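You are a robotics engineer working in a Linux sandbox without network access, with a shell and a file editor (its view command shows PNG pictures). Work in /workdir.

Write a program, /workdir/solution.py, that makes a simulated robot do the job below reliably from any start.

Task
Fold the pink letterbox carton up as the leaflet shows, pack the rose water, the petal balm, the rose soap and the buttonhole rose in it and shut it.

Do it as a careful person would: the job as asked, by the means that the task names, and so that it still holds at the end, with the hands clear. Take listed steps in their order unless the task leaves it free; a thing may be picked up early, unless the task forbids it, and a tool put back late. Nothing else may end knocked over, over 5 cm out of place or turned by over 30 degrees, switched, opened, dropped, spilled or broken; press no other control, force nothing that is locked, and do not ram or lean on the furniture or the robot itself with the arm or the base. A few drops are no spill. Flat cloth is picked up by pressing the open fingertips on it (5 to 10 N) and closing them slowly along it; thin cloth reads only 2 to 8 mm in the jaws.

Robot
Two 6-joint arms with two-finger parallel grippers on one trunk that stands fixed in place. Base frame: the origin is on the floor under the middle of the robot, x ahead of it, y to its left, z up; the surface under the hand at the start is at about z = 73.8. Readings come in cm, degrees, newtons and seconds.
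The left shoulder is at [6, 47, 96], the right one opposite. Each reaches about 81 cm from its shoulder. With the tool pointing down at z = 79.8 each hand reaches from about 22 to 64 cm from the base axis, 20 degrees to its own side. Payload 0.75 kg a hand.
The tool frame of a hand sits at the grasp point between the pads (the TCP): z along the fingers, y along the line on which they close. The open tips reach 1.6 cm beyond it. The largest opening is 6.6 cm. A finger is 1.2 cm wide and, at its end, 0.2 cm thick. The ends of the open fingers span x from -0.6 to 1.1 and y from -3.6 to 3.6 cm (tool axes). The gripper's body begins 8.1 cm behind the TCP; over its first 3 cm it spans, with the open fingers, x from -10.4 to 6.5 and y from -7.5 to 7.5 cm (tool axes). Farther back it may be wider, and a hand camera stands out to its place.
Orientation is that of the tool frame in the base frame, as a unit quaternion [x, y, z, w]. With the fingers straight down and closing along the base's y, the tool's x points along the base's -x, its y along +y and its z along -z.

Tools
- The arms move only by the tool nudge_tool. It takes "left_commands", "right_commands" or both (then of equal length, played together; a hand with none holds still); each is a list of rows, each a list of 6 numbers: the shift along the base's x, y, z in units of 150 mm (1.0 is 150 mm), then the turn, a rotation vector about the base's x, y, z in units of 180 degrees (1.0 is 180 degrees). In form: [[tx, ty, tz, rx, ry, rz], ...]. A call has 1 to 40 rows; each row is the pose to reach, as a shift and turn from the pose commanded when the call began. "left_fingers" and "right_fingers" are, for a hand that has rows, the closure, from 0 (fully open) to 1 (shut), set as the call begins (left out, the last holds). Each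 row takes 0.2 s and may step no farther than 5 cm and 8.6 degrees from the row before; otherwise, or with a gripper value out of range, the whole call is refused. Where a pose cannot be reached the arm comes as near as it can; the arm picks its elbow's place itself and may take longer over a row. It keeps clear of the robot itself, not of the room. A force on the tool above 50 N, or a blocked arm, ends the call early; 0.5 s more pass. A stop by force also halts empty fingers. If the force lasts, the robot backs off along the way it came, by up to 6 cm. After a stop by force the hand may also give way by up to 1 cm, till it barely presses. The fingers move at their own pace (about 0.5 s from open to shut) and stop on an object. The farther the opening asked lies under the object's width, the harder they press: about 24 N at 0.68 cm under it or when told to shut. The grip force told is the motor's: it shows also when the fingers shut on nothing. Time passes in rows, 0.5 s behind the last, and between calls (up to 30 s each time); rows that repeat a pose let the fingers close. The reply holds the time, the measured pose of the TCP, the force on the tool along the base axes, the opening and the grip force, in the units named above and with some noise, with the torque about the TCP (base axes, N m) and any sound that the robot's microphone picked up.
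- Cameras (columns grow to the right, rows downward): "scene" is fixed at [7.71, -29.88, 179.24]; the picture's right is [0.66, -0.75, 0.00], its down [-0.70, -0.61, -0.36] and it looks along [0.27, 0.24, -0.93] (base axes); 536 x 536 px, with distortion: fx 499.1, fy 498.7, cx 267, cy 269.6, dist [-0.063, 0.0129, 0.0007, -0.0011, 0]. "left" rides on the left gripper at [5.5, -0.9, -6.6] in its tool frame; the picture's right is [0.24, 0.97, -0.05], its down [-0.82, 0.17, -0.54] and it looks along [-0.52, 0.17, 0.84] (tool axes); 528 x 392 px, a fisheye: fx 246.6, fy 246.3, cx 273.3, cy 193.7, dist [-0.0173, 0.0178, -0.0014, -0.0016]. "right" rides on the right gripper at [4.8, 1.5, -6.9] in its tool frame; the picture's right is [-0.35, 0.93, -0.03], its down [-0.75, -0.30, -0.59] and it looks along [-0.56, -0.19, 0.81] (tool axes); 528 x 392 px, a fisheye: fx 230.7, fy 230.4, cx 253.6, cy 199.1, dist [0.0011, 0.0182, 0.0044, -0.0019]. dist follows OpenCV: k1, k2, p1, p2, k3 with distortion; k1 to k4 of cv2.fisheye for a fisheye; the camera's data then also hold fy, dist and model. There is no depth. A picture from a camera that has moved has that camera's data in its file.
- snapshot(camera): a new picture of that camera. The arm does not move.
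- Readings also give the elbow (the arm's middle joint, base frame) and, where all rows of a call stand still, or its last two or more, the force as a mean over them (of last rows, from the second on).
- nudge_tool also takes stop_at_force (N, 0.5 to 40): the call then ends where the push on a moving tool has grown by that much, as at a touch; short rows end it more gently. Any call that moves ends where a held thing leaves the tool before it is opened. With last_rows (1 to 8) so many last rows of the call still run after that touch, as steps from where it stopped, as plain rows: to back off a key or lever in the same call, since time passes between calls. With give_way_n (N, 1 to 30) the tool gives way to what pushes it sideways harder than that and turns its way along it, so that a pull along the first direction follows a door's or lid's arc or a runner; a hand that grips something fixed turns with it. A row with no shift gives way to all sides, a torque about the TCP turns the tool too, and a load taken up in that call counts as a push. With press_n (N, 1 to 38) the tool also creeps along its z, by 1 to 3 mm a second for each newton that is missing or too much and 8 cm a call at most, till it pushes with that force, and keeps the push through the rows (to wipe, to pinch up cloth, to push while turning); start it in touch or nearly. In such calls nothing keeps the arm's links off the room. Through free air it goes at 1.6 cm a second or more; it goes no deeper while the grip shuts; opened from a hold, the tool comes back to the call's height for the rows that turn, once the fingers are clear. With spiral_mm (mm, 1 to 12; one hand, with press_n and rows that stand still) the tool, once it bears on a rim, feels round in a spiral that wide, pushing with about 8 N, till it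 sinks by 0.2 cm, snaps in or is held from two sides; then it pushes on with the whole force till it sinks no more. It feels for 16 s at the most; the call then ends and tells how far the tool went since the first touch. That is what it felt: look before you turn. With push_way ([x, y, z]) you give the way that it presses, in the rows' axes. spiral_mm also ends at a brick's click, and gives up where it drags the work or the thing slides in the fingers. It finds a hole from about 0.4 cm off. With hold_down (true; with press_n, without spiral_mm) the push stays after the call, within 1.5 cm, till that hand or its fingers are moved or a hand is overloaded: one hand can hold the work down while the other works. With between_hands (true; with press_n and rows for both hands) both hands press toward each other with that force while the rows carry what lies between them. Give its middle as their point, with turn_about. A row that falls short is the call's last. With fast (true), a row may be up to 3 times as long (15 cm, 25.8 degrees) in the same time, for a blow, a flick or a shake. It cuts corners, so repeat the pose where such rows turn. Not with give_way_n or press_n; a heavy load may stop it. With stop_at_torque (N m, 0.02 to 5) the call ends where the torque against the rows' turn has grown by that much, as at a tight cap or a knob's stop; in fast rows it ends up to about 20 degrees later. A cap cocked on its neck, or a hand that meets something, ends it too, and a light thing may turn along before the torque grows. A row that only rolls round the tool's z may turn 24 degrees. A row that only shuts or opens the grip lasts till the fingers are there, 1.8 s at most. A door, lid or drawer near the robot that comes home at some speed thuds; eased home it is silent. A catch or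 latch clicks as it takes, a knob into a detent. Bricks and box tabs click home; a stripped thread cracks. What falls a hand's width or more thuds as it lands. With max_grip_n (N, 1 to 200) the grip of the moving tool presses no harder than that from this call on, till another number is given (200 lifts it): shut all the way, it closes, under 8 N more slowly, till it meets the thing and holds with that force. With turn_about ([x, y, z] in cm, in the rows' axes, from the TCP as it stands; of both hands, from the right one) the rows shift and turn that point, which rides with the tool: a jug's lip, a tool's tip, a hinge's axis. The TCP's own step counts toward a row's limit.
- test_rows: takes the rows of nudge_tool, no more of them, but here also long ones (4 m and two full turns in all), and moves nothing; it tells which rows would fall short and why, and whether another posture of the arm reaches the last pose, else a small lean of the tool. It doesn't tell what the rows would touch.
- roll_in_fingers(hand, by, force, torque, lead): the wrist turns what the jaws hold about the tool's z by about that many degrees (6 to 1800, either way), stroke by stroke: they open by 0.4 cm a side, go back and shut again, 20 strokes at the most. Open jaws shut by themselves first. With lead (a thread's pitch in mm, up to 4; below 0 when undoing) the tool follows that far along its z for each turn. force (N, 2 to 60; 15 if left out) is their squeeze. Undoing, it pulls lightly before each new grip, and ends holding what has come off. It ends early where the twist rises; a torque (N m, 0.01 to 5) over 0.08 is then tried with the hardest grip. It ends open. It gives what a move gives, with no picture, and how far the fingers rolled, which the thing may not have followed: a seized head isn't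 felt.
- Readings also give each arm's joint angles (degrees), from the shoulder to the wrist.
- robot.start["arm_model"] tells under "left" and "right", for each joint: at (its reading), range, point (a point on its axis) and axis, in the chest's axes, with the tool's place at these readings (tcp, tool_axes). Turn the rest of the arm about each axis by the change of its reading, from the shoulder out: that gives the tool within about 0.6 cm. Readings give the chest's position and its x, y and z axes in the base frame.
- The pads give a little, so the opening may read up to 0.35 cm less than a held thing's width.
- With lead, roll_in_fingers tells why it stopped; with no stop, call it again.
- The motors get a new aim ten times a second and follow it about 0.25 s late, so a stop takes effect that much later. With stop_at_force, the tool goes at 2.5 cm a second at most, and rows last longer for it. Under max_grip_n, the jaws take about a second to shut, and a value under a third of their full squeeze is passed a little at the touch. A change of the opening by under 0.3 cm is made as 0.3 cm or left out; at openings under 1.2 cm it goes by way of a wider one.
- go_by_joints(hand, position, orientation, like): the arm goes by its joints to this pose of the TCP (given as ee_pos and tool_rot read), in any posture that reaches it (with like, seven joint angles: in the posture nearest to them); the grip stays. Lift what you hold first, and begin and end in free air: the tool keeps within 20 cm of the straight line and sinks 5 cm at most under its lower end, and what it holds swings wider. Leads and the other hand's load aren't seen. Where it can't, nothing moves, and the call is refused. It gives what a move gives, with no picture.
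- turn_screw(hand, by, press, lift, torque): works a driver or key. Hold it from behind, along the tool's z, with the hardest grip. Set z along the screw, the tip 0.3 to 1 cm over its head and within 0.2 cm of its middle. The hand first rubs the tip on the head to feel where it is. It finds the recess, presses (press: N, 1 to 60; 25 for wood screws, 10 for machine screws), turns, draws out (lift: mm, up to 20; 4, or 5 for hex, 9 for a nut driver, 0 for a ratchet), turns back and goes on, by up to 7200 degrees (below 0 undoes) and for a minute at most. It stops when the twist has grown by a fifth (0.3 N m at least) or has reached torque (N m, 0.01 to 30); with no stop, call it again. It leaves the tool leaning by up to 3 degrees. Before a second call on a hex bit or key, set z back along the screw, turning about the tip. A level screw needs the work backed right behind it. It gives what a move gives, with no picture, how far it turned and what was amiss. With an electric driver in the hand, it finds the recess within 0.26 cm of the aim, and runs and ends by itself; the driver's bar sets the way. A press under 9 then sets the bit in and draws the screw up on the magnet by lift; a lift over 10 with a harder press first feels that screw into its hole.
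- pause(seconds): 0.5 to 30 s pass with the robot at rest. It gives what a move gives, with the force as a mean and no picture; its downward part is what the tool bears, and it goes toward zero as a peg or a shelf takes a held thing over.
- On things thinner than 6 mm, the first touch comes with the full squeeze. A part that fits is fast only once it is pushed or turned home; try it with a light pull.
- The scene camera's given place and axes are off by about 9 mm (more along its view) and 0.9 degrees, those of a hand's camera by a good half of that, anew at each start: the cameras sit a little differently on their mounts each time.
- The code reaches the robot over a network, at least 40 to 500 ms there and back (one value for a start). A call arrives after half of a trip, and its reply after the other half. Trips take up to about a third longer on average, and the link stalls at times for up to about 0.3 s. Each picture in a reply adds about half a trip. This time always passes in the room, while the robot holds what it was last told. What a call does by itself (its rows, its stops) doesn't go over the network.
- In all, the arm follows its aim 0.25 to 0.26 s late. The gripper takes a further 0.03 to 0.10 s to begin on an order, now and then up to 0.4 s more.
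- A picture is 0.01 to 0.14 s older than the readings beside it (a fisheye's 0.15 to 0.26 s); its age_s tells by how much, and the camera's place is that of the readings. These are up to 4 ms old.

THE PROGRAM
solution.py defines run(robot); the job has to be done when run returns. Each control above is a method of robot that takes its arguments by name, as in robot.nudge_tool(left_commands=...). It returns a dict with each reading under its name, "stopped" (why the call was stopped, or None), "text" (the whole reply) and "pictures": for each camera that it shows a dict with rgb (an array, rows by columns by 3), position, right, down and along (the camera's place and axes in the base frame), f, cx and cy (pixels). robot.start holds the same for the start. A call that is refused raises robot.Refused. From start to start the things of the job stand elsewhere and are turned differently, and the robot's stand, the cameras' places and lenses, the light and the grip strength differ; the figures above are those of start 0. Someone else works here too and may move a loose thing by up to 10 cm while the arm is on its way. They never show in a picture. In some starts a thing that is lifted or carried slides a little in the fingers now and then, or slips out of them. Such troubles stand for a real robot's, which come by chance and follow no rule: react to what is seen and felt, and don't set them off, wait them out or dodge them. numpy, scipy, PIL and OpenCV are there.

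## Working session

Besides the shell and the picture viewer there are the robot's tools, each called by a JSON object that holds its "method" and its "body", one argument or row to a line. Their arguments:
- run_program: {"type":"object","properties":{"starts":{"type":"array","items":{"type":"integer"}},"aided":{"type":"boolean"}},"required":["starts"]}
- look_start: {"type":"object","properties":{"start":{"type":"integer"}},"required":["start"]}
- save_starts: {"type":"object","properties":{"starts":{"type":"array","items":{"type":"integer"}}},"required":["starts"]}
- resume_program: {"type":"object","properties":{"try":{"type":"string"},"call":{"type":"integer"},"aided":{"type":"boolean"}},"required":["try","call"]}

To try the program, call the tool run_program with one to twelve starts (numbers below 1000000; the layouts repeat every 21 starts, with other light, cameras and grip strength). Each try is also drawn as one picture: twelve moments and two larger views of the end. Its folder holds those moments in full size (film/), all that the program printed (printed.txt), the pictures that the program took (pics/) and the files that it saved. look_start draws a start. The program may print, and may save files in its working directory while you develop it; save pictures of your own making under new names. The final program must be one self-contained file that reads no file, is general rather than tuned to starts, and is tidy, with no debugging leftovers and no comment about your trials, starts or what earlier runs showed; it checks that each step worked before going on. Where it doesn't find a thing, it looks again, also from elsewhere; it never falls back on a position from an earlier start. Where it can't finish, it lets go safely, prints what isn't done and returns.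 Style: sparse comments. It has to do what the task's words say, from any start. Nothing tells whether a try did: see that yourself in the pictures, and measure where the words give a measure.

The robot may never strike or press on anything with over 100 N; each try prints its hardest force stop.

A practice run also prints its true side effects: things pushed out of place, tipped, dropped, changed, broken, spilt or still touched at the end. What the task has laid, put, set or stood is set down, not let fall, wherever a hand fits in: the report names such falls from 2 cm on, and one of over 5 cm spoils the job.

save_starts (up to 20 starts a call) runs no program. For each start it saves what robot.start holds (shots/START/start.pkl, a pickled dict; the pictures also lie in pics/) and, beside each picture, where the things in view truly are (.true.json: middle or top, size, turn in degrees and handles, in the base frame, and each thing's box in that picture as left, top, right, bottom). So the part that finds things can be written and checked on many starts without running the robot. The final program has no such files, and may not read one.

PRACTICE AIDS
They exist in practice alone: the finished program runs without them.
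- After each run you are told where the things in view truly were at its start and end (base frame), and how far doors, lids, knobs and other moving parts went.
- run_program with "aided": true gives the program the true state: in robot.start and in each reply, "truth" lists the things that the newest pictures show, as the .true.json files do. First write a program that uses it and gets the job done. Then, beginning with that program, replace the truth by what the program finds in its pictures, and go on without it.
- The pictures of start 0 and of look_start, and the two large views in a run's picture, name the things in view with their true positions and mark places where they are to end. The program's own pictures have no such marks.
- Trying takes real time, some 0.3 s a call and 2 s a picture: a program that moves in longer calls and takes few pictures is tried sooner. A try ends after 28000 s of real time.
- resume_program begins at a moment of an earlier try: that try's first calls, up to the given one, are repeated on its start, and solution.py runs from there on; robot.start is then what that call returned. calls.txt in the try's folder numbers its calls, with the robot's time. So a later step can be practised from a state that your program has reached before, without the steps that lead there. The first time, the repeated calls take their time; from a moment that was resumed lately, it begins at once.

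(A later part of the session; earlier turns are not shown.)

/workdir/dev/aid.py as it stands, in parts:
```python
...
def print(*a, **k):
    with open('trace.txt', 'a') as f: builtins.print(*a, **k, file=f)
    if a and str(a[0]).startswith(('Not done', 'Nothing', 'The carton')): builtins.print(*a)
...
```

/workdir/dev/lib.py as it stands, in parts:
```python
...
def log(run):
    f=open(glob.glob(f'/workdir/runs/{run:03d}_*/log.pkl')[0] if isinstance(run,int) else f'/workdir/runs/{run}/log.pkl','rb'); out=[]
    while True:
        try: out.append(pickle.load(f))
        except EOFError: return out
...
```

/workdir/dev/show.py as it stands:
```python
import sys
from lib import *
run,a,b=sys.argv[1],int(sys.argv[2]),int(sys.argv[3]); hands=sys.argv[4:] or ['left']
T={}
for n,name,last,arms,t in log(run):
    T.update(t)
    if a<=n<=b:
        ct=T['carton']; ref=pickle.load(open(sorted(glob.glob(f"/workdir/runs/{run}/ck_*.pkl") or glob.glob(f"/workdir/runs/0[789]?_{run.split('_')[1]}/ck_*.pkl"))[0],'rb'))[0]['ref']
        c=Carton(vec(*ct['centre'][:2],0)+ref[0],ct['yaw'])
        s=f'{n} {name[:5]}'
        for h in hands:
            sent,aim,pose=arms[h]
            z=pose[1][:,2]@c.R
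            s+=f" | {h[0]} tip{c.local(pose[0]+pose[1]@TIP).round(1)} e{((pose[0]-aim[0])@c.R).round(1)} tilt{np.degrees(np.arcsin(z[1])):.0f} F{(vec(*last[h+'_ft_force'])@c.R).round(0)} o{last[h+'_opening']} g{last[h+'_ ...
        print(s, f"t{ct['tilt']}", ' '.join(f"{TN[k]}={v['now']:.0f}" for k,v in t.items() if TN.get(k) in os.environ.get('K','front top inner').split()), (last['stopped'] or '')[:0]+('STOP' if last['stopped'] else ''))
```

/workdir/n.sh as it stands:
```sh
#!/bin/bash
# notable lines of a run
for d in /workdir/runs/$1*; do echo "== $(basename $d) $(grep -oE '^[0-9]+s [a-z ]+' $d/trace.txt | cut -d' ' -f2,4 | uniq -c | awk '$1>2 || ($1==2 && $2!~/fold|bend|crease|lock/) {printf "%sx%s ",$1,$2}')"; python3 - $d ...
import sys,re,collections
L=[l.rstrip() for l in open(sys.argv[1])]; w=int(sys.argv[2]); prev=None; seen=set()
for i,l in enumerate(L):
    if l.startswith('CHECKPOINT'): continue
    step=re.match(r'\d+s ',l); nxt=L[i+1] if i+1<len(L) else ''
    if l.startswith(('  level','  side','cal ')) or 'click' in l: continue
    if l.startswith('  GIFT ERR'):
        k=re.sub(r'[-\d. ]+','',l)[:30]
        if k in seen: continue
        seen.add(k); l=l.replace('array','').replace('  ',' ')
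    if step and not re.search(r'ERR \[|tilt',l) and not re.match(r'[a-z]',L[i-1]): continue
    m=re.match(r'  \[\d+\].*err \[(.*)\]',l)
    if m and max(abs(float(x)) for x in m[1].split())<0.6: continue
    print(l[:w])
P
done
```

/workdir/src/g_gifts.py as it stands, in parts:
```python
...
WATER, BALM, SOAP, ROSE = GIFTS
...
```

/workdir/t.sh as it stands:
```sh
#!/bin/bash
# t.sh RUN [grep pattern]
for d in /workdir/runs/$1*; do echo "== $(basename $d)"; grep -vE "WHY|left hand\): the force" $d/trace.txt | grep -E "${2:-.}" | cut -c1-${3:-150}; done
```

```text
truly, at the start (base frame, cm): pink letterbox carton middle [48.3, 3.3, 73.9], turned 172.0 degrees; rose water middle [35.0, -34.6, 75.2], turned -162.0 degrees; pink letterbox carton inside top [48.3, 3.2, 74.1], turned 172.0 degrees; petal balm middle [73.7, 35.0, 75.1], turned -141.0 degrees; rose soap middle [44.8, 36.8, 75.0], turned 4.0 degrees; buttonhole rose middle [56.3, -36.1, 75.4], turned 105.0 degrees; pink letterbox carton right lid wing middle [33.8, -16.3, 73.9], turned to 0.0 degrees (shut 90.0, open 0.0); pink letterbox carton lid middle [45.4, -17.6, 73.9], turned to 0.0 degrees (shut 90.0, open 0.0); pink letterbox carton right back ear middle [34.2, -5.6, 73.9], turned to 0.0 degrees (shut 90.0, open 0.0); pink letterbox carton back wall middle [46.8, -7.4, 73.9], turned to -0.0 degrees (shut 90.0, open 0.0); pink letterbox carton lid flap middle [44.1, -27.4, 73.9], turned to 0.0 degrees (shut 90.0, open 0.0); pink letterbox carton left lid wing middle [57.0, -19.5, 73.9], turned to 0.0 degrees (shut 90.0, open 0.0); pink letterbox carton right front ear middle [37.1, 15.7, 73.9], turned to -0.0 degrees (shut 90.0, open 0.0); pink letterbox carton right side middle [35.6, 5.1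, 73.9], turned to 0.0 degrees (shut 90.0, open 0.0); pink letterbox carton left back ear middle [59.5, -9.1, 73.9], turned to 0.0 degrees (shut 90.0, open 0.0); pink letterbox carton front wall middle [49.8, 14.1, 73.9], turned to -0.0 degrees (shut 90.0, open 0.0)
truly, at the end (base frame, cm): pink letterbox carton wall top middle [44.3, 9.5, 79.3], turned to 82.9 degrees (shut 90.0, open 0.0); pink letterbox carton front wall middle [44.4, 9.8, 76.6], turned to 89.5 degrees (shut 90.0, open 0.0); pink letterbox carton inner wall middle [44.2, 9.1, 76.7], turned to 96.3 degrees (shut 90.0, open 0.0); pink letterbox carton lid flap middle [44.1, 8.7, 76.9], turned to 86.8 degrees (shut 90.0, open 0.0); pink letterbox carton back wall middle [41.4, -6.4, 76.6], turned to 87.7 degrees (shut 90.0, open 0.0); pink letterbox carton lid middle [42.7, 1.1, 79.2], turned to 92.9 degrees (shut 90.0, open 0.0); pink letterbox carton left side middle [52.9, -0.1, 76.6], turned to 89.5 degrees (shut 90.0, open 0.0); pink letterbox carton right lid wing middle [33.3, 3.1, 77.1], turned to 92.2 degrees (shut 90.0, open 0.0); pink letterbox carton right side middle [32.9, 3.6, 76.6], turned to 89.5 degrees (shut 90.0, open 0.0); leaflet middle [76.2, 5.5, 87.1], turned -94.0 degrees
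truly, parts that move: pink letterbox carton right lid wing turns from 90 (shut) to 0 (open) degrees: 0 at the start, -0.2 to 159.9 on the way, 92.2 at the end; pink letterbox carton lid turns from 90 (shut) to 0 (open) degrees: 0 at the start, -0.1 to 92.9 on the way, 92.9 at the end; pink letterbox carton right back ear turns from 90 (shut) to 0 (open) degrees: 0 at the start, -73 to 153.4 on the way, 89.4 at the end; pink letterbox carton back wall turns from 90 (shut) to 0 (open) degrees: -0 at the start, -0.3 to 90.5 on the way, 87.7 at the end; pink letterbox carton lid flap turns from 90 (shut) to 0 (open) degrees: 0 at the start, -15.4 to 120.9 on the way, 86.8 at the end; pink letterbox carton left lid wing turns from 90 (shut) to 0 (open) degrees: 0 at the start, 0 to 165.2 on the way, 95.5 at the end; pink letterbox carton right front ear turns from 90 (shut) to 0 (open) degrees: -0 at the start, -66.9 to 147.8 on the way, 89.6 at the end; pink letterbox carton right side turns from 90 (shut) to 0 (open) degrees: 0 at the start, 0 to 159.3 on the way, 89.5 at the end
The carton is folded, packed and shut.

start 225: the program ran to its end; ended at 1049 s after 498 calls; force stops 5, the hardest at 50 N; side effects: none; picture: runs/101_start225/film.png
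truly, at the start (base frame, cm): pink letterbox carton middle [41.9, -0.3, 73.9], turned -159.0 degrees; rose water middle [38.0, 29.8, 75.0], turned -14.0 degrees; pink letterbox carton inside top [41.9, -0.4, 74.0], turned -159.0 degrees; petal balm middle [35.1, 39.8, 75.0], turned 62.0 degrees; rose soap middle [61.5, -33.2, 74.9], turned 167.0 degrees; buttonhole rose middle [48.0, -44.7, 76.7], turned -100.0 degrees; pink letterbox carton right back ear middle [33.8, -14.9, 73.9], turned to 0.0 degrees (shut 90.0, open 0.0); pink letterbox carton back wall middle [45.7, -10.4, 73.9], turned to -0.0 degrees (shut 90.0, open 0.0); pink letterbox carton right lid wing middle [38.6, -24.5, 73.9], turned to 0.0 degrees (shut 90.0, open 0.0); pink letterbox carton lid middle [49.4, -20.0, 73.9], turned to 0.0 degrees (shut 90.0, open 0.0); pink letterbox carton right side middle [29.9, -4.8, 73.9], turned to 0.0 degrees (shut 90.0, open 0.0); pink letterbox carton lid flap middle [52.9, -29.2, 73.9], turned to 0.0 degrees (shut 90.0, open 0.0); pink letterbox carton left back ear middle [57.7, -5.7, 73.9], turned to 0.0 degrees (shut 90.0, open 0.0); pink letterbox carton left lid wing middle [60.5, -16.1, 73.9], turned to 0.0 degrees (shut 90.0, open 0.0); pink letterbox carton right front ear middle [26.1, 5.2, 73.9], turned to -0.0 degrees (shut 90.0, open 0.0); pink letterbox carton left side middle [53.8, 4.3, 73.9], turned to 0.0 degrees (shut 90.0, open 0.0)
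truly, at the end (base frame, cm): pink letterbox carton middle [42.8, -0.2, 73.9], turned 172.0 degrees; pink letterbox carton wall top middle [43.9, 7.5, 79.2], turned to 91.0 degrees (shut 90.0, open 0.0); pink letterbox carton front wall middle [43.9, 7.9, 76.6], turned to 89.5 degrees (shut 90.0, open 0.0); pink letterbox carton inner wall middle [43.8, 7.2, 76.6], turned to 88.2 degrees (shut 90.0, open 0.0); pink letterbox carton lid flap middle [43.8, 6.8, 76.5], turned to 86.9 degrees (shut 90.0, open 0.0); pink letterbox carton lid middle [42.7, -0.8, 78.9], turned to 93.1 degrees (shut 90.0, open 0.0); pink letterbox carton back wall middle [41.7, -8.4, 76.6], turned to 88.9 degrees (shut 90.0, open 0.0); pink letterbox carton right lid wing middle [33.3, 0.7, 76.9], turned to 94.7 degrees (shut 90.0, open 0.0); pink letterbox carton left side middle [52.9, -1.6, 76.6], turned to 89.6 degrees (shut 90.0, open 0.0); pink letterbox carton right side middle [32.7, 1.2, 76.6], turned to 89.6 degrees (shut 90.0, open 0.0); leaflet middle [75.6, -7.4, 87.0], turned -89.0 degrees
truly, parts that move: pink letterbox carton right back ear turns from 90 (shut) to 0 (open) degrees: 0 at the start, -74.3 to 158.8 on the way, 91.2 at the end; pink letterbox carton back wall turns from 90 (shut) to 0 (open) degrees: -0 at the start, -0.2 to 90.5 on the way, 88.9 at the end; pink letterbox carton right lid wing turns from 90 (shut) to 0 (open) degrees: 0 at the start, 0 to 164.8 on the way, 94.7 at the end; pink letterbox carton lid turns from 90 (shut) to 0 (open) degrees: 0 at the start, -0.3 to 93.1 on the way, 93.1 at the end; pink letterbox carton right side turns from 90 (shut) to 0 (open) degrees: 0 at the start, 0 to 159.7 on the way, 89.6 at the end; pink letterbox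 carton lid flap turns from 90 (shut) to 0 (open) degrees: 0 at the start, -18.5 to 121.3 on the way, 86.9 at the end; pink letterbox carton left back ear turns from 90 (shut) to 0 (open) degrees: 0 at the start, -69.6 to 159.2 on the way, 91.3 at the end; pink letterbox carton left lid wing turns from 90 (shut) to 0 (open) degrees: 0 at the start, 0 to 166.7 on the way, 95.9 at the end
The carton is folded, packed and shut.

start 226: the program ran to its end; ended at 1026 s after 430 calls; force stops 0; side effects: none; picture: runs/101_start226/film.png
truly, at the start (base frame, cm): pink letterbox carton middle [42.0, 2.1, 73.4], turned 180.0 degrees; rose water middle [38.4, -44.6, 74.7], turned -83.0 degrees; pink letterbox carton inside top [42.0, 2.0, 73.6], turned 180.0 degrees; petal balm middle [34.3, 27.0, 74.5], turned 179.0 degrees; rose soap middle [64.8, 32.3, 74.4], turned -94.0 degrees; buttonhole rose middle [55.3, -29.5, 76.2], turned -62.0 degrees; pink letterbox carton lid middle [41.9, -19.0, 73.4], turned to 0.0 degrees (shut 90.0, open 0.0); pink letterbox carton right lid wing middle [30.2, -19.3, 73.4], turned to 0.0 degrees (shut 90.0, open 0.0); pink letterbox carton lid flap middle [41.9, -28.8, 73.4], turned to 0.0 degrees (shut 90.0, open 0.0); pink letterbox carton back wall middle [42.0, -8.7, 73.4], turned to -0.0 degrees (shut 90.0, open 0.0); pink letterbox carton right back ear middle [29.2, -8.6, 73.4], turned to 0.0 degrees (shut 90.0, open 0.0); pink letterbox carton left lid wing middle [53.6, -19.4, 73.4], turned to 0.0 degrees (shut 90.0, open 0.0); pink letterbox carton right front ear middle [29.3, 13.0, 73.4], turned to -0.0 degrees (shut 90.0, open 0.0); pink letterbox carton right side middle [29.2, 2.2, 73.4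], turned to 0.0 degrees (shut 90.0, open 0.0); pink letterbox carton left back ear middle [54.8, -8.7, 73.4], turned to 0.0 degrees (shut 90.0, open 0.0); pink letterbox carton front wall middle [42.1, 13.0, 73.4], turned to -0.0 degrees (shut 90.0, open 0.0)
truly, at the end (base frame, cm): pink letterbox carton middle [42.3, 0.8, 73.4], turned 171.0 degrees; pink letterbox carton wall top middle [43.5, 8.5, 78.8], turned to 82.6 degrees (shut 90.0, open 0.0); pink letterbox carton front wall middle [43.6, 8.9, 76.1], turned to 89.5 degrees (shut 90.0, open 0.0); pink letterbox carton inner wall middle [43.5, 8.2, 76.2], turned to 96.6 degrees (shut 90.0, open 0.0); pink letterbox carton lid flap middle [43.4, 7.7, 76.4], turned to 86.8 degrees (shut 90.0, open 0.0); pink letterbox carton lid middle [42.1, 0.1, 78.7], turned to 93.0 degrees (shut 90.0, open 0.0); pink letterbox carton back wall middle [40.9, -7.4, 76.1], turned to 87.7 degrees (shut 90.0, open 0.0); pink letterbox carton left side middle [52.3, -0.9, 76.1], turned to 89.5 degrees (shut 90.0, open 0.0); pink letterbox carton right lid wing middle [32.6, 2.0, 76.6], turned to 90.5 degrees (shut 90.0, open 0.0); pink letterbox carton right side middle [32.2, 2.4, 76.1], turned to 89.5 degrees (shut 90.0, open 0.0); leaflet middle [76.4, -1.0, 86.6], turned -85.0 degrees
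truly, parts that move: pink letterbox carton lid turns from 90 (shut) to 0 (open) degrees: 0 at the start, -0.2 to 93 on the way, 93 at the end; pink letterbox carton right lid wing turns from 90 (shut) to 0 (open) degrees: 0 at the start, 0 to 157.6 on the way, 90.5 at the end; pink letterbox carton lid flap turns from 90 (shut) to 0 (open) degrees: 0 at the start, -16.1 to 122 on the way, 86.8 at the end; pink letterbox carton back wall turns from 90 (shut) to 0 (open) degrees: -0 at the start, -0.1 to 90.4 on the way, 87.7 at the end; pink letterbox carton right back ear turns from 90 (shut) to 0 (open) degrees: 0 at the start, -73.6 to 159.6 on the way, 91.6 at the end; pink letterbox carton left lid wing turns from 90 (shut) to 0 (open) degrees: 0 at the start, -0.1 to 167.8 on the way, 96.7 at the end; pink letterbox carton right front ear turns from 90 (shut) to 0 (open) degrees: -0 at the start, -68.3 to 147.8 on the way, 89.6 at the end; pink letterbox carton right side turns from 90 (shut) to 0 (open) degrees: 0 at the start, 0 to 159.5 on the way, 89.5 at the end
The carton is folded, packed and shut.

start 229: the program ran to its end; ended at 1125 s after 454 calls; force stops 0; side effects: none; picture: runs/101_start229/film.png
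truly, at the start (base frame, cm): pink letterbox carton middle [43.4, 4.3, 75.0], turned -179.0 degrees; rose water middle [39.2, 34.5, 76.1], turned -153.0 degrees; pink letterbox carton inside top [43.4, 4.2, 75.2], turned -179.0 degrees; petal balm middle [51.4, 27.4, 76.2], turned 138.0 degrees; rose soap middle [37.3, -31.0, 76.1], turned -1.0 degrees; buttonhole rose middle [49.1, -33.3, 77.6], turned -67.0 degrees; pink letterbox carton right back ear middle [30.8, -6.7, 75.0], turned to 0.0 degrees (shut 90.0, open 0.0); pink letterbox carton right front ear middle [30.4, 14.8, 75.0], turned to -0.0 degrees (shut 90.0, open 0.0); pink letterbox carton right side middle [30.5, 4.1, 75.0], turned to 0.0 degrees (shut 90.0, open 0.0); pink letterbox carton right lid wing middle [32.0, -17.3, 75.0], turned to 0.0 degrees (shut 90.0, open 0.0); pink letterbox carton back wall middle [43.6, -6.5, 75.0], turned to -0.0 degrees (shut 90.0, open 0.0); pink letterbox carton front wall middle [43.2, 15.2, 75.0], turned to -0.0 degrees (shut 90.0, open 0.0); pink letterbox carton lid middle [43.8, -16.8, 75.0], turned to 0.0 degrees (shut 90.0, open 0.0); pink letterbox carton wall top middle [43.1, 18.2, 75.0], turned to -0.0 degrees (shut 90.0, open 0.0); pink letterbox carton inner wall middle [43.0, 21.1, 75.0], turned to -0.0 degrees (shut 90.0, open 0.0); pink letterbox carton lid flap middle [43.9, -26.6, 75.0], turned to 0.0 degrees (shut 90.0, open 0.0)
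truly, at the end (base frame, cm): pink letterbox carton wall top middle [44.5, 8.2, 80.3], turned to 90.7 degrees (shut 90.0, open 0.0); pink letterbox carton front wall middle [44.5, 8.5, 77.7], turned to 89.5 degrees (shut 90.0, open 0.0); pink letterbox carton inner wall middle [44.4, 7.8, 77.7], turned to 88.5 degrees (shut 90.0, open 0.0); pink letterbox carton lid flap middle [44.4, 7.4, 77.9], turned to 86.7 degrees (shut 90.0, open 0.0); pink letterbox carton back wall middle [42.0, -7.7, 77.7], turned to 87.7 degrees (shut 90.0, open 0.0); pink letterbox carton lid middle [43.1, -0.3, 80.2], turned to 93.1 degrees (shut 90.0, open 0.0); pink letterbox carton right lid wing middle [33.8, 1.5, 78.2], turned to 94.4 degrees (shut 90.0, open 0.0); pink letterbox carton left side middle [53.3, -1.2, 77.7], turned to 89.9 degrees (shut 90.0, open 0.0); pink letterbox carton right side middle [33.2, 2.0, 77.7], turned to 89.6 degrees (shut 90.0, open 0.0); leaflet middle [75.0, 6.7, 88.2], turned -92.0 degrees
truly, parts that move: pink letterbox carton right back ear turns from 90 (shut) to 0 (open) degrees: 0 at the start, -73.6 to 156.7 on the way, 89.7 at the end; pink letterbox carton right front ear turns from 90 (shut) to 0 (open) degrees: -0 at the start, -66.1 to 150.4 on the way, 89.6 at the end; pink letterbox carton right side turns from 90 (shut) to 0 (open) degrees: 0 at the start, 0 to 159.4 on the way, 89.6 at the end; pink letterbox carton right lid wing turns from 90 (shut) to 0 (open) degrees: 0 at the start, 0 to 163.8 on the way, 94.4 at the end; pink letterbox carton back wall turns from 90 (shut) to 0 (open) degrees: -0 at the start, -0.1 to 90.1 on the way, 87.7 at the end; pink letterbox carton front wall turns from 90 (shut) to 0 (open) degrees: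 -0 at the start, -0 to 90.5 on the way, 89.5 at the end; pink letterbox carton lid turns from 90 (shut) to 0 (open) degrees: 0 at the start, -0.1 to 93.1 on the way, 93.1 at the end; pink letterbox carton wall top turns from 90 (shut) to 0 (open) degrees: -0 at the start, -0 to 98.3 on the way, 90.7 at the end
The carton is folded, packed and shut.

start 230: the program ran to its end; ended at 1009 s after 434 calls; force stops 1, the hardest at 53 N; side effects: none; picture: runs/101_start230/film.png
truly, at the start (base frame, cm): pink letterbox carton middle [47.3, 12.8, 74.9], turned 165.0 degrees; rose water middle [49.1, -46.4, 76.0], turned -88.0 degrees; pink letterbox carton inside top [47.3, 12.7, 75.0], turned 165.0 degrees; petal balm middle [41.4, 43.8, 76.0], turned 107.0 degrees; rose soap middle [33.9, 29.5, 75.9], turned 63.0 degrees; buttonhole rose middle [57.3, -35.5, 76.6], turned 78.0 degrees; pink letterbox carton right lid wing middle [30.5, -4.9, 74.9], turned to 0.0 degrees (shut 90.0, open 0.0); pink letterbox carton lid middle [41.9, -7.6, 74.9], turned to 0.0 degrees (shut 90.0, open 0.0); pink letterbox carton lid flap middle [39.4, -17.1, 74.9], turned to 0.0 degrees (shut 90.0, open 0.0); pink letterbox carton right back ear middle [32.2, 5.7, 74.9], turned to 0.0 degrees (shut 90.0, open 0.0); pink letterbox carton back wall middle [44.6, 2.4, 74.9], turned to -0.0 degrees (shut 90.0, open 0.0); pink letterbox carton left lid wing middle [53.2, -10.9, 74.9], turned to 0.0 degrees (shut 90.0, open 0.0); pink letterbox carton right side middle [34.9, 16.1, 74.9], turned to 0.0 degrees (shut 90.0, open 0.0); pink letterbox carton left back ear middle [56.9, -0.8, 74.9], turned to 0.0 degrees (shut 90.0, open 0.0); pink letterbox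 carton right front ear middle [37.7, 26.5, 74.9], turned to -0.0 degrees (shut 90.0, open 0.0); pink letterbox carton front wall middle [50.1, 23.3, 74.9], turned to -0.0 degrees (shut 90.0, open 0.0)
truly, at the end (base frame, cm): pink letterbox carton wall top middle [43.6, 7.4, 80.2], turned to 92.5 degrees (shut 90.0, open 0.0); pink letterbox carton front wall middle [43.7, 7.7, 77.6], turned to 89.5 degrees (shut 90.0, open 0.0); pink letterbox carton inner wall middle [43.6, 7.0, 77.6], turned to 86.7 degrees (shut 90.0, open 0.0); pink letterbox carton lid flap middle [43.5, 6.6, 77.5], turned to 86.0 degrees (shut 90.0, open 0.0); pink letterbox carton back wall middle [41.6, -8.6, 77.6], turned to 87.8 degrees (shut 90.0, open 0.0); pink letterbox carton lid middle [42.6, -1.1, 80.0], turned to 93.8 degrees (shut 90.0, open 0.0); pink letterbox carton right lid wing middle [33.2, 0.3, 77.9], turned to 95.1 degrees (shut 90.0, open 0.0); pink letterbox carton left side middle [52.7, -1.7, 77.6], turned to 89.6 degrees (shut 90.0, open 0.0); pink letterbox carton right side middle [32.6, 0.8, 77.6], turned to 89.7 degrees (shut 90.0, open 0.0); leaflet middle [75.9, 4.6, 88.0], turned -89.0 degrees
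truly, parts that move: pink letterbox carton right lid wing turns from 90 (shut) to 0 (open) degrees: 0 at the start, -0.3 to 165.6 on the way, 95.1 at the end; pink letterbox carton lid turns from 90 (shut) to 0 (open) degrees: 0 at the start, -0.1 to 93.8 on the way, 93.8 at the end; pink letterbox carton lid flap turns from 90 (shut) to 0 (open) degrees: 0 at the start, -17.3 to 122.4 on the way, 86 at the end; pink letterbox carton right back ear turns from 90 (shut) to 0 (open) degrees: 0 at the start, -73.3 to 165.2 on the way, 92.3 at the end; pink letterbox carton back wall turns from 90 (shut) to 0 (open) degrees: -0 at the start, -0 to 90.5 on the way, 87.8 at the end; pink letterbox carton left lid wing turns from 90 (shut) to 0 (open) degrees: 0 at the start, 0 to 168.6 on the way, 97.3 at the end; pink letterbox carton right side turns from 90 (shut) to 0 (open) degrees: 0 at the start, 0 to 159.4 on the way, 89.7 at the end; pink letterbox carton left back ear turns from 90 (shut) to 0 (open) degrees: 0 at the start, -68.1 to 163 on the way, 93.4 at the end
The carton is folded, packed and shut.
```

```bash
cd /workdir; ./n.sh 101 140 | grep -v 'held thing left' | head -130
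```

```text
== 101_start116 2xraise 2x 
  [175] water at [ 35.9 -34.4] 20 err [1.2 0.1]
raise the back wall: the jaws shut to 0.0 cm
605s raise the back [246] c42.5,1.0 y169 back=-0 lid=1 flap=0 top=85 a0.60
789s  [312] c43.0,1.2 y169 back=1 lid=6 a0.40  ERR [-0.1 -0.3] 0.1
  [317] water at [ 33.8 -42.2] 152 err [ 1.  -0.5]
  [363]  rose at [ 56.3 -35.2] 20 err [0.3 0.8]
926s pack [377] c43.1,1.2 y169  a0.41  ERR [-0.06 -0.29] 0.1
  inside {'ater': [-5.5, -2.0], 'rose': [0.7, 4.2], 'soap': [5.2, -2.2], 'balm': [-0.5, -1.1]}
The carton is folded, packed and shut.
== 101_start210 2xslide 2xlift 2x 
lift a side: the jaws shut to 0.0 cm
333s lift a side [150] c41.5,5.6 y-177 fe+=0 side+=0 a0.63
615s slide the cart [265] c42.1,0.0 y171  a0.48  ERR [-0.09  0.31] -0.4
  [358] water at [ 25.7 -57.2] 136 err [-0.7  0.2]
  inside {'ater': [-5.4, -1.3], 'rose': [0.9, 3.8], 'soap': [5.3, -1.4], 'balm': [-0.5, -1.4]}
The carton is folded, packed and shut.
== 101_start211 2xslide 2xraise 2xpack 2x 
  [52]  rose at [ 59.6 -15.5] 28 err [-0.4  0.7]
  [63]  balm at [ 35.9 -21.8] 0 err [-0.6  0. ]
485s make room [209] c43.0,6.6 y-175  a0.51  ERR [ 0.44 -0.11] 0.2
542s slide the cart [238] c42.6,0.3 y171 inner=87 a0.52  ERR [0.46 0.1 ] -0.0
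597s raise the back [262] c42.7,0.3 y171 top=92 a0.52  ERR [0.37 0.21] 0.4
647s raise the back [278] c42.8,0.2 y170 back=34 lid=27 flap=-5 a0.50  ERR [0.24 0.29] 0.2
667s bend a wing in [287] c42.8,0.2 y170 back=34 lid=27 wing+=75 a0.53  ERR [0.3  0.09] 0.0
764s  [324] c42.5,0.3 y170  a0.52  ERR [ 0.32 -0.18] -0.4
764s pack [327] c42.5,0.3 y170  a0.52  ERR [ 0.32 -0.18] -0.4
  [330] water at [32.6 52.3] 176 err [1. 0.]
  LIMIT 362 right reach 59.7 lo [   5.  -25.   31.  -21.   80. -106.] hi [ 61.  53. 112.   2.  90.   9.]
  [382]  rose at [ 55.7 -32. ] 28 err [-0.8  0.4]
914s pack [400] c42.6,0.5 y170  a0.49  ERR [ 0.4  -0.22] 0.0
  inside {'ater': [5.3, -1.0], 'rose': [-0.5, 4.4], 'soap': [-5.2, -2.0], 'balm': [0.2, -1.6]}
946s lift the lid [415] c42.7,0.8 y169 back=6 inner=89 lid=17 flap=64 a0.45  ERR [0.28 0.15] 0.1 flap=70/64 lid=7/17
968s push the back  [422] c42.8,0.8 y169 back=36 lid=28 flap=66 a0.51  ERR [ 0.13 -0.37] -0.8 lid=19/28 back=42/36
The carton is folded, packed and shut.
== 101_start213 4xslide 3xlift 2xraise 2x 
  !! 98 {'stopped in row 17 (right hand)': 'the force on the tool passed its limit at 50 N (the readings are from after the stop); the comma
  WHY 98 stopped in row 17 (right hand): the force on the tool passed its limit at 50 N (the readings are from after th
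slide the carton into reach: stopped in row 17 (right hand): the force on the tool passed its limit at 50 N (the readings are from after the
208s slide the cart [109] c41.2,3.9 y180  a0.62
  !! 115 {'stopped in row 16 (right hand)': 'the force on the tool passed its limit at 50 N (the readings are from after the stop); the comm
  WHY 115 stopped in row 16 (right hand): the force on the tool passed its limit at 50 N (the readings are from after th
slide the carton into reach: stopped in row 16 (right hand): the force on the tool passed its limit at 50 N (the readings are from after the
236s slide the cart [126] c41.4,7.0 y179  a0.63
lift a side: the jaws shut to 0.0 cm
380s lift a side [186] c41.5,5.4 y-175 fe+=0 side+=0 a0.58
lift a side: the jaws shut to 0.0 cm
424s lift a side [211] c41.6,5.6 y-176 fe+=0 side+=0 a0.60
raise the back wall: the jaws shut to 0.0 cm
776s raise the back [354] c42.0,0.4 y171 back=-0 lid=0 flap=0 top=90 a0.55
  [448]  soap at [ 23.9 -53.9] 96 err [0.3 0.6]
  inside {'ater': [5.5, -1.0], 'rose': [-0.9, 3.9], 'soap': [-4.9, -2.2], 'balm': [1.4, -1.7]}
1177s  [515] c42.4,0.9 y170 back=85 lid=70 flap=67 be+=90 top=88 a0.38  ERR [-0.42  0.02] -0.1
The carton is folded, packed and shut.
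== 101_start215 2x 
  [318] water at [42.2 46.3] 164 err [-1.   0.3]
  LIMIT 345 right reach 59.6 lo [   6.  -25.   32.  -26.   79. -111.] hi [ 62.  53. 113.  -3.  89.   4.]
  [349]  soap NOT SEEN
pack: the rose soap is not where it seemed
  inside {'ater': [5.2, -0.7], 'balm': [0.6, -2.1]}
  LIMIT 376 left reach 59.7 lo [ -40.  -25.   31.  -22.   75. -120.] hi [ -5.  54. 113.  -1.  88.  -4.]
  inside {'ater': [4.8, -0.2], 'rose': [-0.4, 4.3], 'soap': [-5.6, -1.7], 'balm': [0.6, -2.1]}
The carton is folded, packed and shut.
== 101_start216 
  [190]  soap at [34.1 32.2] 28 err [-0.6 -0.2]
614s raise the back [256] c43.0,-0.2 y7 back=36 inner=87 lid=26 flap=-4 top=92 a0.38  ERR [-0.11  0.42] 0.3 back=45/36 lid=15/26
700s bend the flap  [283] c43.0,0.1 y8 back=1 lid=7 flap=68 a0.31  ERR [-0.34  0.21] -0.3
  [308] water at [66.8 18.4] 52 err [-0.9 -0.5]
  [317] water at [57.6 27.6] 44 err [-1.1 -0.7]
 GIFT ERR 347 petal balm None (([ 27.47, -33.42, 74.92]), -128.0)
  inside {'ater': [5.9, 2.3]}
pack: the petal balm is not to be seen
  inside {'ater': [5.9, 2.3]}
pack: the petal balm is not to be seen
  LIMIT 449 right reach 59.4 lo [51. 43. 33. -5. 77. 43.] hi [51. 47. 49. -5. 93. 44.]
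  inside {'ater': [5.9, 2.3], 'rose': [-1.2, -2.2], 'soap': [-5.6, 2.7]}
pack: the petal balm is not to be seen
  inside {'ater': [5.9, 2.3], 'rose': [-1.2, -2.2], 'soap': [-5.6, 2.7]}
pack: the petal balm is not to be seen
  inside {'ater': [5.9, 2.3], 'rose': [-1.3, -2.3], 'soap': [-5.6, 2.7]}
pack: the petal balm is not to be seen
  inside {'ater': [5.9, 2.3], 'rose': [-1.3, -2.3], 'soap': [-5.6, 2.7]}
pack: the petal balm is not to be seen
  inside {'ater': [5.9, 2.3], 'rose': [-1.3, -2.3], 'soap': [-5.6, 2.7]}
pack: the petal balm is not to be seen
  inside {'ater': [5.9, 2.3], 'rose': [-1.2, -2.2], 'soap': [-5.6, 2.7]}
pack: the petal balm is not to be seen
  inside {'ater': [5.9, 2.3], 'rose': [-1.3, -2.3], 'soap': [-5.5, 3.0]}
pack: the petal balm is not to be seen
Not done: packing the gifts, shutting the lid (could not pack).
== 101_start217 2xraise 2x 
  [51] water at [56.6 26.5] 96 err [ 0.3 -1. ]
raise the back wall: the jaws shut to 0.0 cm
598s raise the back [271] c42.6,-0.4 y11 back=-0 lid=0 flap=0 top=92 a0.59
  [342] water at [54.5 31.9] 128 err [ 0.8 -0.7]
  [369]  soap at [ 30.8 -52.4] 4 err [-0.6  0.2]
893s pack [396] c42.6,-0.7 y11  a0.45  ERR [-0.18 -0.26] -0.3
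  inside {'ater': [5.6, 1.8], 'rose': [-0.1, -3.3], 'soap': [-4.9, 2.8], 'balm': [0.8, 2.4]}
The carton is folded, packed and shut.
== 101_start225 2xslide 6xlock 2x 
  [51] water at [36.8 30.4] 168 err [-1.3  0.2]
make room: the jaws shut to 0.0 cm
136s slide the cart [73] c41.9,3.8 y-177  a0.75
  !! 176 {'stopped in row 10 (left hand)': 'the force on the tool passed its limit at 50 N (the readings are from after the stop); the comma
  WHY 176 stopped in row 10 (left hand): the force on the tool passed its limit at 50 N (the readings are from after the
lock the front wall: stopped in row 10 (left hand): the force on the tool passed its limit at 50 N (the readings are from after the stop); t
416s lock the front [188] c41.9,4.2 y180 front=51 inner=8 top=37 a0.52
  !! 197 {'stopped in row 10 (left hand)': 'the force on the tool passed its limit at 50 N (the readings are from after the stop); the comma
  WHY 197 stopped in row 10 (left hand): the force on the tool passed its limit at 50 N (the readings are from after the
lock the front wall: stopped in row 10 (left hand): the force on the tool passed its limit at 50 N (the readings are from after the stop); t
447s lock the front [209] c42.3,4.0 y178 front=51 inner=9 top=39 a0.53
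  !! 218 {'stopped in row 10 (left hand)': 'the force on the tool passed its limit at 50 N (the readings are from after the stop); the comma
  WHY 218 stopped in row 10 (left hand): the force on the tool passed its limit at 50 N (the readings are from after the
lock the front wall: stopped in row 10 (left hand): the force on the tool passed its limit at 50 N (the readings are from after the stop); t
478s lock the front [230] c42.7,3.9 y177 front=52 inner=9 top=40 a0.56
  !! 239 {'stopped in row 10 (left hand)': 'the force on the tool passed its limit at 50 N (the readings are from after the stop); the comma
  WHY 239 stopped in row 10 (left hand): the force on the tool passed its limit at 50 N (the readings are from after the
lock the front wall: stopped in row 10 (left hand): the force on the tool passed its limit at 50 N (the readings are from after the stop); t
509s lock the front [251] c43.0,3.7 y176 front=52 inner=9 top=40 a0.52
  !! 260 {'stopped in row 10 (left hand)': 'the force on the tool passed its limit at 50 N (the readings are from after the stop); the comma
  WHY 260 stopped in row 10 (left hand): the force on the tool passed its limit at 50 N (the readings are from after the
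lock the front wall: stopped in row 10 (left hand): the force on the tool passed its limit at 50 N (the readings are from after the stop); t
  LIMIT 264 left reach 59.8 lo [-39.  51.  30.  -0.  78. -34.] hi [-39.  54.  43.  -0.  93. -33.]
  LIMIT 282 left reach 60.1 lo [-42.  66.  25.   2.  81. -36.] hi [-41.  71.  34.   7.  88. -35.]
  LIMIT 283 left reach 60.2 lo [-42.  55.  25.  -5.  67. -36.] hi [-37.  70.  52.   7.  89. -28.]
  LIMIT 295 left reach 60.2 lo [-39. -25.  24.  -0.  89. -33.] hi [ -5.  57. 113.   1.  98.  -5.]
  [401] water at [30.5 34.9] 168 err [-1.   0.1]
  [442]  rose at [ 48.8 -44.4] 348 err [ 0.6 -0.1]
  inside {'ater': [5.5, -1.5], 'rose': [-1.0, 3.9], 'soap': [-6.0, -1.5], 'balm': [0.7, -1.5]}
982s lift the lid [473] c42.8,-0.3 y172 back=3 lid=17 flap=64 a0.39  ERR [0.09 0.4 ] 0.2
```

```bash
cd /workdir; ./n.sh 101_start23 140 | grep -v 'held thing left'; ./n.sh 101_start229 140 | grep -v 'held thing left'; ./n.sh 101_start226 140 | grep -v 'held thing left'; ./t.sh 101_start216 'balm|room' 140 | head -8; cd dev; export OMP_NUM_THREADS=1 OPENBLAS_NUM_THREADS=1; python3 - <<'E'
from lib import *
prev=None
for n,name,last,arms,t in log('101_start216'):
    if BALM in t:
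        k=(tuple(np.round(t[BALM]['centre'],0)),round(t[BALM]['tilt']/5))
        if k!=prev: print(n,name,last['time_s'],t[BALM]['centre'],t[BALM]['yaw'],t[BALM]['tilt'])
        prev=k
E
```

```text
== 101_start230 3xslide 3xfold 2x 
  [53]  soap at [33.5 30.1] 60 err [-0.6  0.1]
  !! 158 {'stopped in row 19 (left hand)': 'the force on the tool passed its limit at 53 N (the readings are from after the stop); the comma
  WHY 158 stopped in row 19 (left hand): the force on the tool passed its limit at 53 N (the readings are from after the
fold a front ear in: stopped in row 19 (left hand): the force on the tool passed its limit at 53 N (the readings are from after the stop); t
377s fold a front e [170] c42.9,7.2 y-179 fe+=18 side+=90 a0.48
  [335] water at [ 49.7 -45.2] 92 err [0.4 0.7]
  inside {'ater': [-5.7, -1.1], 'rose': [0.4, 4.0], 'soap': [5.0, -1.9], 'balm': [-0.8, -1.7]}
The carton is folded, packed and shut.
== 101_start229 2x 
  [66]  balm NOT SEEN
make room: the petal balm is not where it seemed
  [78]  balm NOT SEEN
make room: the petal balm is not where it seemed
  [342] water at [40.1 34.6] 28 err [0.9 0.5]
  [357]  balm NOT SEEN
pack: the petal balm is not where it seemed
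  inside {'ater': [5.4, -1.6]}
  inside {'ater': [5.3, -1.3], 'rose': [-0.6, 4.0], 'soap': [-5.5, -2.5], 'balm': [0.5, -1.8]}
The carton is folded, packed and shut.
== 101_start226 2xlift 2x 
lift a side: the jaws shut to 0.0 cm
300s lift a side [138] c42.0,5.5 y-177 fe+=0 side+=0 a0.69
  [325] water at [ 38.3 -44. ] 96 err [0.  0.7]
  inside {'ater': [5.6, -1.3], 'rose': [-1.2, 4.1], 'soap': [-5.2, -2.2], 'balm': [0.5, -1.8]}
The carton is folded, packed and shut.
== 101_start216
  [333]  balm at [ 27.5 -35.3] 0 err [0.1 0. ]
  GIFT ERR 347 petal balm None (array([ 27.47, -33.42,  74.92]), -128.0)
  GIFT ERR 350 petal balm None (array([ 27.47, -33.42,  74.92]), -128.0)
  GIFT ERR 353 petal balm None (array([ 27.47, -33.42,  74.92]), -128.0)
  GIFT ERR 356 petal balm None (array([ 27.47, -33.42,  74.92]), -128.0)
  GIFT ERR 359 petal balm None (array([ 27.47, -33.42,  74.92]), -128.0)
  GIFT ERR 362 petal balm None (array([ 27.47, -33.42,  74.92]), -128.0)
1 go_by_joints 2.1 [27.4, -35.7, 76.1] -78.0 0
336 nudge_tool 873.1 [27.5, -35.5, 77.6] -79.0 1
337 nudge_tool 875.3 [27.5, -33.8, 77.2] -128.0 87
```

```bash
cd /workdir/dev; export OMP_NUM_THREADS=1 OPENBLAS_NUM_THREADS=1; python3 show.py 101_start213 78 127 left right | grep -v snaps | cut -c1-210; ../t.sh 101_start213 slide 100 | grep -v stopped; python3 show.py 101_start225 168 178 left right | grep -v snaps | cut -c1-230
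```

```text
78 nudge | l tip[ 36.8 -48.2  31.2] e[0.1 0.  0.6] tilt-1 F[-2. -0. -6.] o6.6 g0.2 | r tip[-9.5 29.2 31.2] e[0.2 0.3 0.5] tilt-1 F[-0. -1. -5.] o6.6 g0.2 t0  
82 nudge | l tip[ 36.8 -48.1  31.3] e[0.2 0.  0.6] tilt-1 F[-1. -1. -3.] o6.6 g0.0 | r tip[-8.  24.8  3.7] e[-0.2 -0.   0.4] tilt-3 F[-2. -1.  2.] o0.0 g25.8 t0  
83 nudge | l tip[ 8.3 -5.3  3.3] e[ 0.2 -0.1 -0. ] tilt3 F[-2.  2.  3.] o0.0 g25.7 | r tip[-8.  24.8  3.6] e[-0.2 -0.   0.2] tilt-3 F[-2. -1.  4.] o0.0 g25.8 t0 front=-0 top=-0 inner=-0 
87 nudge | l tip[ 8.8 -5.4  0.2] e[-0.1 -0.5 -1.7] tilt7 F[-5.  8. -0.] o0.0 g26.5 | r tip[-9.3 23.9  0.5] e[-0.1 -0.1 -1.4] tilt-8 F[11.  8. 10.] o0.0 g25.8 t0 front=0 top=-0 inner=-0 
88 nudge | l tip[ 8.7 -5.1  1.9] e[-0.1 -0.2  0. ] tilt8 F[-3.  4. -5.] o0.0 g26.1 | r tip[-9.6 23.7  2.1] e[-0.2 -0.3  0.3] tilt-8 F[-8. -5. -5.] o0.0 g25.7 t0 front=0 top=-0 inner=-0 
89 nudge | l tip[  1.7 -17.2  12. ] e[0.  0.2 0. ] tilt10 F[ 7. -4.  0.] o0.0 g25.9 | r tip[-9.2 24.1 11.7] e[ 0.1  0.1 -0.1] tilt-7 F[ 1.  1. -6.] o0.0 g25.7 t0 front=0 top=-0 inner=-0 
93 nudge | l tip[  1.7 -17.2  12. ] e[0.  0.1 0. ] tilt10 F[ 8. -5.  0.] o0.0 g26.1 | r tip[ 9.8 31.1  3.3] e[-0.1 -0.3  0.3] tilt-8 F[-2. -1.  4.] o0.0 g25.5 t0 front=0 top=-0 inner=-0 
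94 nudge | l tip[-11.1 -17.3   3.1] e[ 0.  -0.1 -0. ] tilt8 F[-2.  1.  3.] o0.0 g25.9 | r tip[ 9.8 31.   3.2] e[-0.1 -0.3  0.1] tilt-8 F[-2. -2.  4.] o0.0 g26.0 t0 front=0 top=-0 inner=-0 
98 nudge | l tip[-10.4 -17.8  -0.2] e[ 0.8 -0.2 -1.8] tilt8 F[ 5. -3.  6.] o0.0 g26.1 | r tip[10.6 30.3  0.1] e[ 1.9 -0.5 -1.5] tilt-8 F[-3. -2.  2.] o0.0 g0.0 t0 front=0 top=0 inner=-0 STOP
99 nudge | l tip[-10.4 -17.8  -0.2] e[0. 0. 0.] tilt8 F[ 6. -3.  7.] o0.0 g26.6 | r tip[10.6 30.3  0.1] e[ 0.  0. -0.] tilt-8 F[-3. -3.  1.] o0.0 g0.0 t0 front=0 top=0 inner=-0 
100 nudge | l tip[-10.3 -16.4   0.4] e[0.2 1.4 0.6] tilt9 F[1. 7. 4.] o6.43 g0.0 | r tip[10.6 30.2  0.1] e[ 0. -0. -0.] tilt-8 F[-0. -1.  2.] o0.0 g0.1 t0 front=-0 top=0 inner=-0 
101 nudge | l tip[-10.1 -18.3   9.4] e[-0.  -0.2 -0.4] tilt8 F[ 0.  0. -5.] o6.55 g0.1 | r tip[10.6 30.2  0.1] e[ 0.  0. -0.] tilt-8 F[-1. -3.  2.] o0.0 g0.1 t0 front=-0 top=0 inner=-0 
102 go_by | l tip[ -9.8 -18.5   9.4] e[ 0.3 -0.3 -0.3] tilt8 F[ 2. -1. -1.] o6.55 g0.0 | r tip[10.6 30.2  0.1] e[ 0.  0. -0.] tilt-8 F[-1. -2.  2.] o0.0 g0.0 t0 front=-0 top=0 inner=-0 
103 nudge | l tip[ -9.8 -18.5   9.4] e[ 0.3 -0.3 -1.3] tilt7 F[ 1.  0. -0.] o6.55 g0.0 | r tip[10.6 30.2  0.1] e[0. 0. 0.] tilt-8 F[-2. -2.  2.] o0.0 g0.1 t0 front=-0 top=0 inner=-0 
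104 nudge | l tip[ -9.8 -18.4   9.4] e[ 0.3 -0.3 -1.3] tilt7 F[ 2. -2. -2.] o6.55 g0.0 | r tip[10.6 29.3  0.6] e[-0.  -0.9  0.5] tilt-9 F[ -1. -12.   6.] o6.38 g0.0 t0 front=-0 top=0 inner=-0 
105 nudge | l tip[ -9.8 -18.4   9.4] e[ 0.3 -0.3 -1.3] tilt7 F[ 0. -1. -0.] o6.55 g0.1 | r tip[10.4 30.8 10.1] e[ 0.2  0.3 -0. ] tilt-7 F[ 1.  0. -6.] o6.58 g0.1 t0 front=-0 top=0 inner=-0 
106 go_by | l tip[ -9.8 -18.4   9.4] e[ 0.3 -0.3 -1.3] tilt7 F[ 1. -1. -0.] o6.55 g0.0 | r tip[10.7 30.9 10.3] e[0.5 0.4 0.2] tilt-7 F[ 3.  4. -2.] o6.58 g0.0 t0 front=-0 top=0 inner=-0 
110 nudge | l tip[ -9.8 -18.4   9.4] e[ 0.3 -0.3 -1.3] tilt7 F[ 1. -1. -2.] o6.55 g0.0 | r tip[ 9.9 31.3  3.3] e[-0.2 -0.   0.2] tilt-8 F[-2. -1.  3.] o0.0 g24.4 t0 front=-0 top=0 inner=-0 
111 nudge | l tip[ 11.2 -17.    3.2] e[-0.1  0.   0.1] tilt8 F[-1.  1.  2.] o0.0 g25.5 | r tip[ 9.9 31.3  3.2] e[-0.2 -0.   0.1] tilt-8 F[-2. -2.  4.] o0.0 g24.4 t0 front=-0 top=0 inner=-0 
115 nudge | l tip[  9.8 -17.4   0. ] e[-0.6 -0.1 -1.6] tilt8 F[ 0. -3.  4.] o0.0 g26.0 | r tip[ 9.6 31.5  0.2] e[ 1.3  0.6 -1.4] tilt-7 F[-2. -2. -0.] o0.0 g0.0 t0 front=-0 top=-0 inner=0 STOP
116 nudge | l tip[  9.8 -17.4   0. ] e[-0.  0.  0.] tilt8 F[-0. -2.  4.] o0.0 g25.5 | r tip[ 9.6 31.5  0.2] e[0. 0. 0.] tilt-7 F[-2. -1.  0.] o0.0 g0.1 t0 front=-0 top=-0 inner=0 
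117 nudge | l tip[  9.7 -14.1   0.5] e[-0.3  0.4  0.5] tilt9 F[-1.  3. 12.] o6.55 g0.0 | r tip[ 9.  34.4  0.2] e[0. 0. 0.] tilt-7 F[-1. -2.  1.] o0.0 g0.1 t0 front=-0 top=-0 inner=0 
118 nudge | l tip[ 10.2 -14.9  10. ] e[ 0.2 -0.1  0. ] tilt8 F[ 1. -0. -7.] o6.6 g0.1 | r tip[ 9.5 34.4  0.2] e[0. 0. 0.] tilt-7 F[-1. -2. -1.] o0.0 g0.0 t0 front=-0 top=-0 inner=0 
119 go_by | l tip[ 10.4 -15.1  10.2] e[ 0.4 -0.3  0.2] tilt7 F[ 3. -2. -2.] o6.6 g0.0 | r tip[ 9.5 34.4  0.2] e[0. 0. 0.] tilt-7 F[-2. -1.  0.] o0.0 g0.0 t0 front=-0 top=-0 inner=0 
120 nudge | l tip[ 10.4 -15.1  10.2] e[ 0.4 -0.3 -0.8] tilt7 F[ 2. -2. -3.] o6.6 g0.2 | r tip[ 9.5 34.4  0.2] e[0. 0. 0.] tilt-7 F[-2. -1. -0.] o0.0 g0.0 t0 front=-0 top=-0 inner=0 
121 nudge | l tip[ 10.4 -15.1  10.2] e[ 0.4 -0.3 -0.8] tilt7 F[ 4. -2. -2.] o6.6 g0.0 | r tip[ 9.5 33.4  0.6] e[ 0.1 -1.   0.4] tilt-8 F[  0. -12.   8.] o6.39 g0.1 t0 front=-0 top=-0 inner=0 
122 nudge | l tip[ 10.4 -15.1  10.2] e[ 0.4 -0.3 -0.8] tilt7 F[ 3. -2. -3.] o6.6 g0.0 | r tip[ 9.3 35.  10. ] e[ 0.2  0.3 -0.1] tilt-7 F[ 1.  0. -6.] o6.6 g0.0 t0 front=-0 top=-0 inner=0 
123 go_by | l tip[ 10.4 -15.1  10.2] e[ 0.4 -0.3 -0.8] tilt7 F[ 3. -2. -3.] o6.6 g0.0 | r tip[ 9.6 35.1 10.3] e[0.5 0.4 0.1] tilt-6 F[ 3.  3. -3.] o6.6 g0.1 t0 front=-0 top=-0 inner=0 
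127 nudge | l tip[ 10.4 -15.1  10.2] e[ 0.4 -0.3 -0.8] tilt7 F[ 3. -3. -3.] o6.6 g0.0 | r tip[16.1 22.3  3.4] e[ 0.1 -0.   0.3] tilt-22 F[-3. -1.  4.] o0.0 g26.0 t0 front=-0 top=-0 inner=0 
== 101_start213
179s slide the cart [92] c42.5,4.0 y176  a0.70 
208s slide the cart [109] c41.2,3.9 y180  a0.62 
236s slide the cart [126] c41.4,7.0 y179  a0.63 
256s slide the cart [136] c41.8,5.0 y-178  a0.70 
674s slide the cart [309] c42.1,0.0 y171 inner=88 a0.57 
168 nudge | l tip[ 0.1 -7.3  9.2] e[ 0.1 -0.1 -0.2] tilt-21 F[ 10. -15.   0.] o0.21 g19.8 | r tip[-0.1  6.3  0.7] e[-0.1 -0.1  0. ] tilt-35 F[-2.  1. 28.] o6.6 g0.1 t0 inner=4 front=83 top=25 
169 nudge | l tip[  0.1 -12.2   8. ] e[-0.   0.2  0.3] tilt3 F[-8.  9. -5.] o0.21 g20.3 | r tip[-0.1  6.3  0.7] e[-0.1 -0.1  0. ] tilt-35 F[-2.  1. 27.] o6.6 g0.0 t0 inner=9 front=45 top=32 
170 nudge | l tip[  0.1 -12.7  12.5] e[-0.   0.   0.2] tilt3 F[ 2. -0. -5.] o3.0 g0.1 | r tip[-0.1  6.3  0.7] e[-0.1 -0.1  0. ] tilt-35 F[-3.  0. 29.] o6.6 g0.1 t0 inner=5 front=41 top=25 
174 nudge | l tip[ -6.6 -20.2   4.7] e[-0.1 -0.2 -0. ] tilt48 F[ 7. -1.  4.] o3.6 g0.0 | r tip[-0.1  6.3  0.7] e[-0.1 -0.1  0. ] tilt-35 F[-2. -0. 28.] o6.6 g0.1 t0 inner=5 front=41 top=25 
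175 nudge | l tip[-6.7 -7.4  5.7] e[-0.1 -0.3 -0.3] tilt48 F[10. -9.  6.] o3.6 g0.0 | r tip[-0.1  6.3  0.7] e[-0.1 -0.1  0. ] tilt-35 F[-2.  2. 26.] o6.6 g0.0 t0 inner=11 front=91 top=49 
176 nudge | l tip[-6.7 -7.2  5.7] e[-0.6 -0.6  2.9] tilt6 F[-8.  3.  6.] o3.57 g0.2 | r tip[-0.   6.3  0.6] e[-0.3  0.1  0. ] tilt-35 F[4. 3. 5.] o6.57 g0.0 t0 inner=22 front=90 top=69 STOP
177 nudge | l tip[-6.7 -7.1  5.7] e[-0.   0.1  0. ] tilt7 F[-6.  5.  5.] o3.24 g0.1 | r tip[-0.   6.3  0.7] e[-0.  0.  0.] tilt-35 F[-5. -6. 12.] o6.57 g0.0 t0 inner=21 front=90 top=70 
178 nudge | l tip[-6.7 -7.1  5.9] e[ 0.  -0.   0.2] tilt7 F[-9.  6.  1.] o3.24 g0.1 | r tip[-0.   6.3  0.7] e[0. 0. 0.] tilt-35 F[-6. -5. 13.] o6.57 g0.0 t0 inner=17 front=90 top=69 
```

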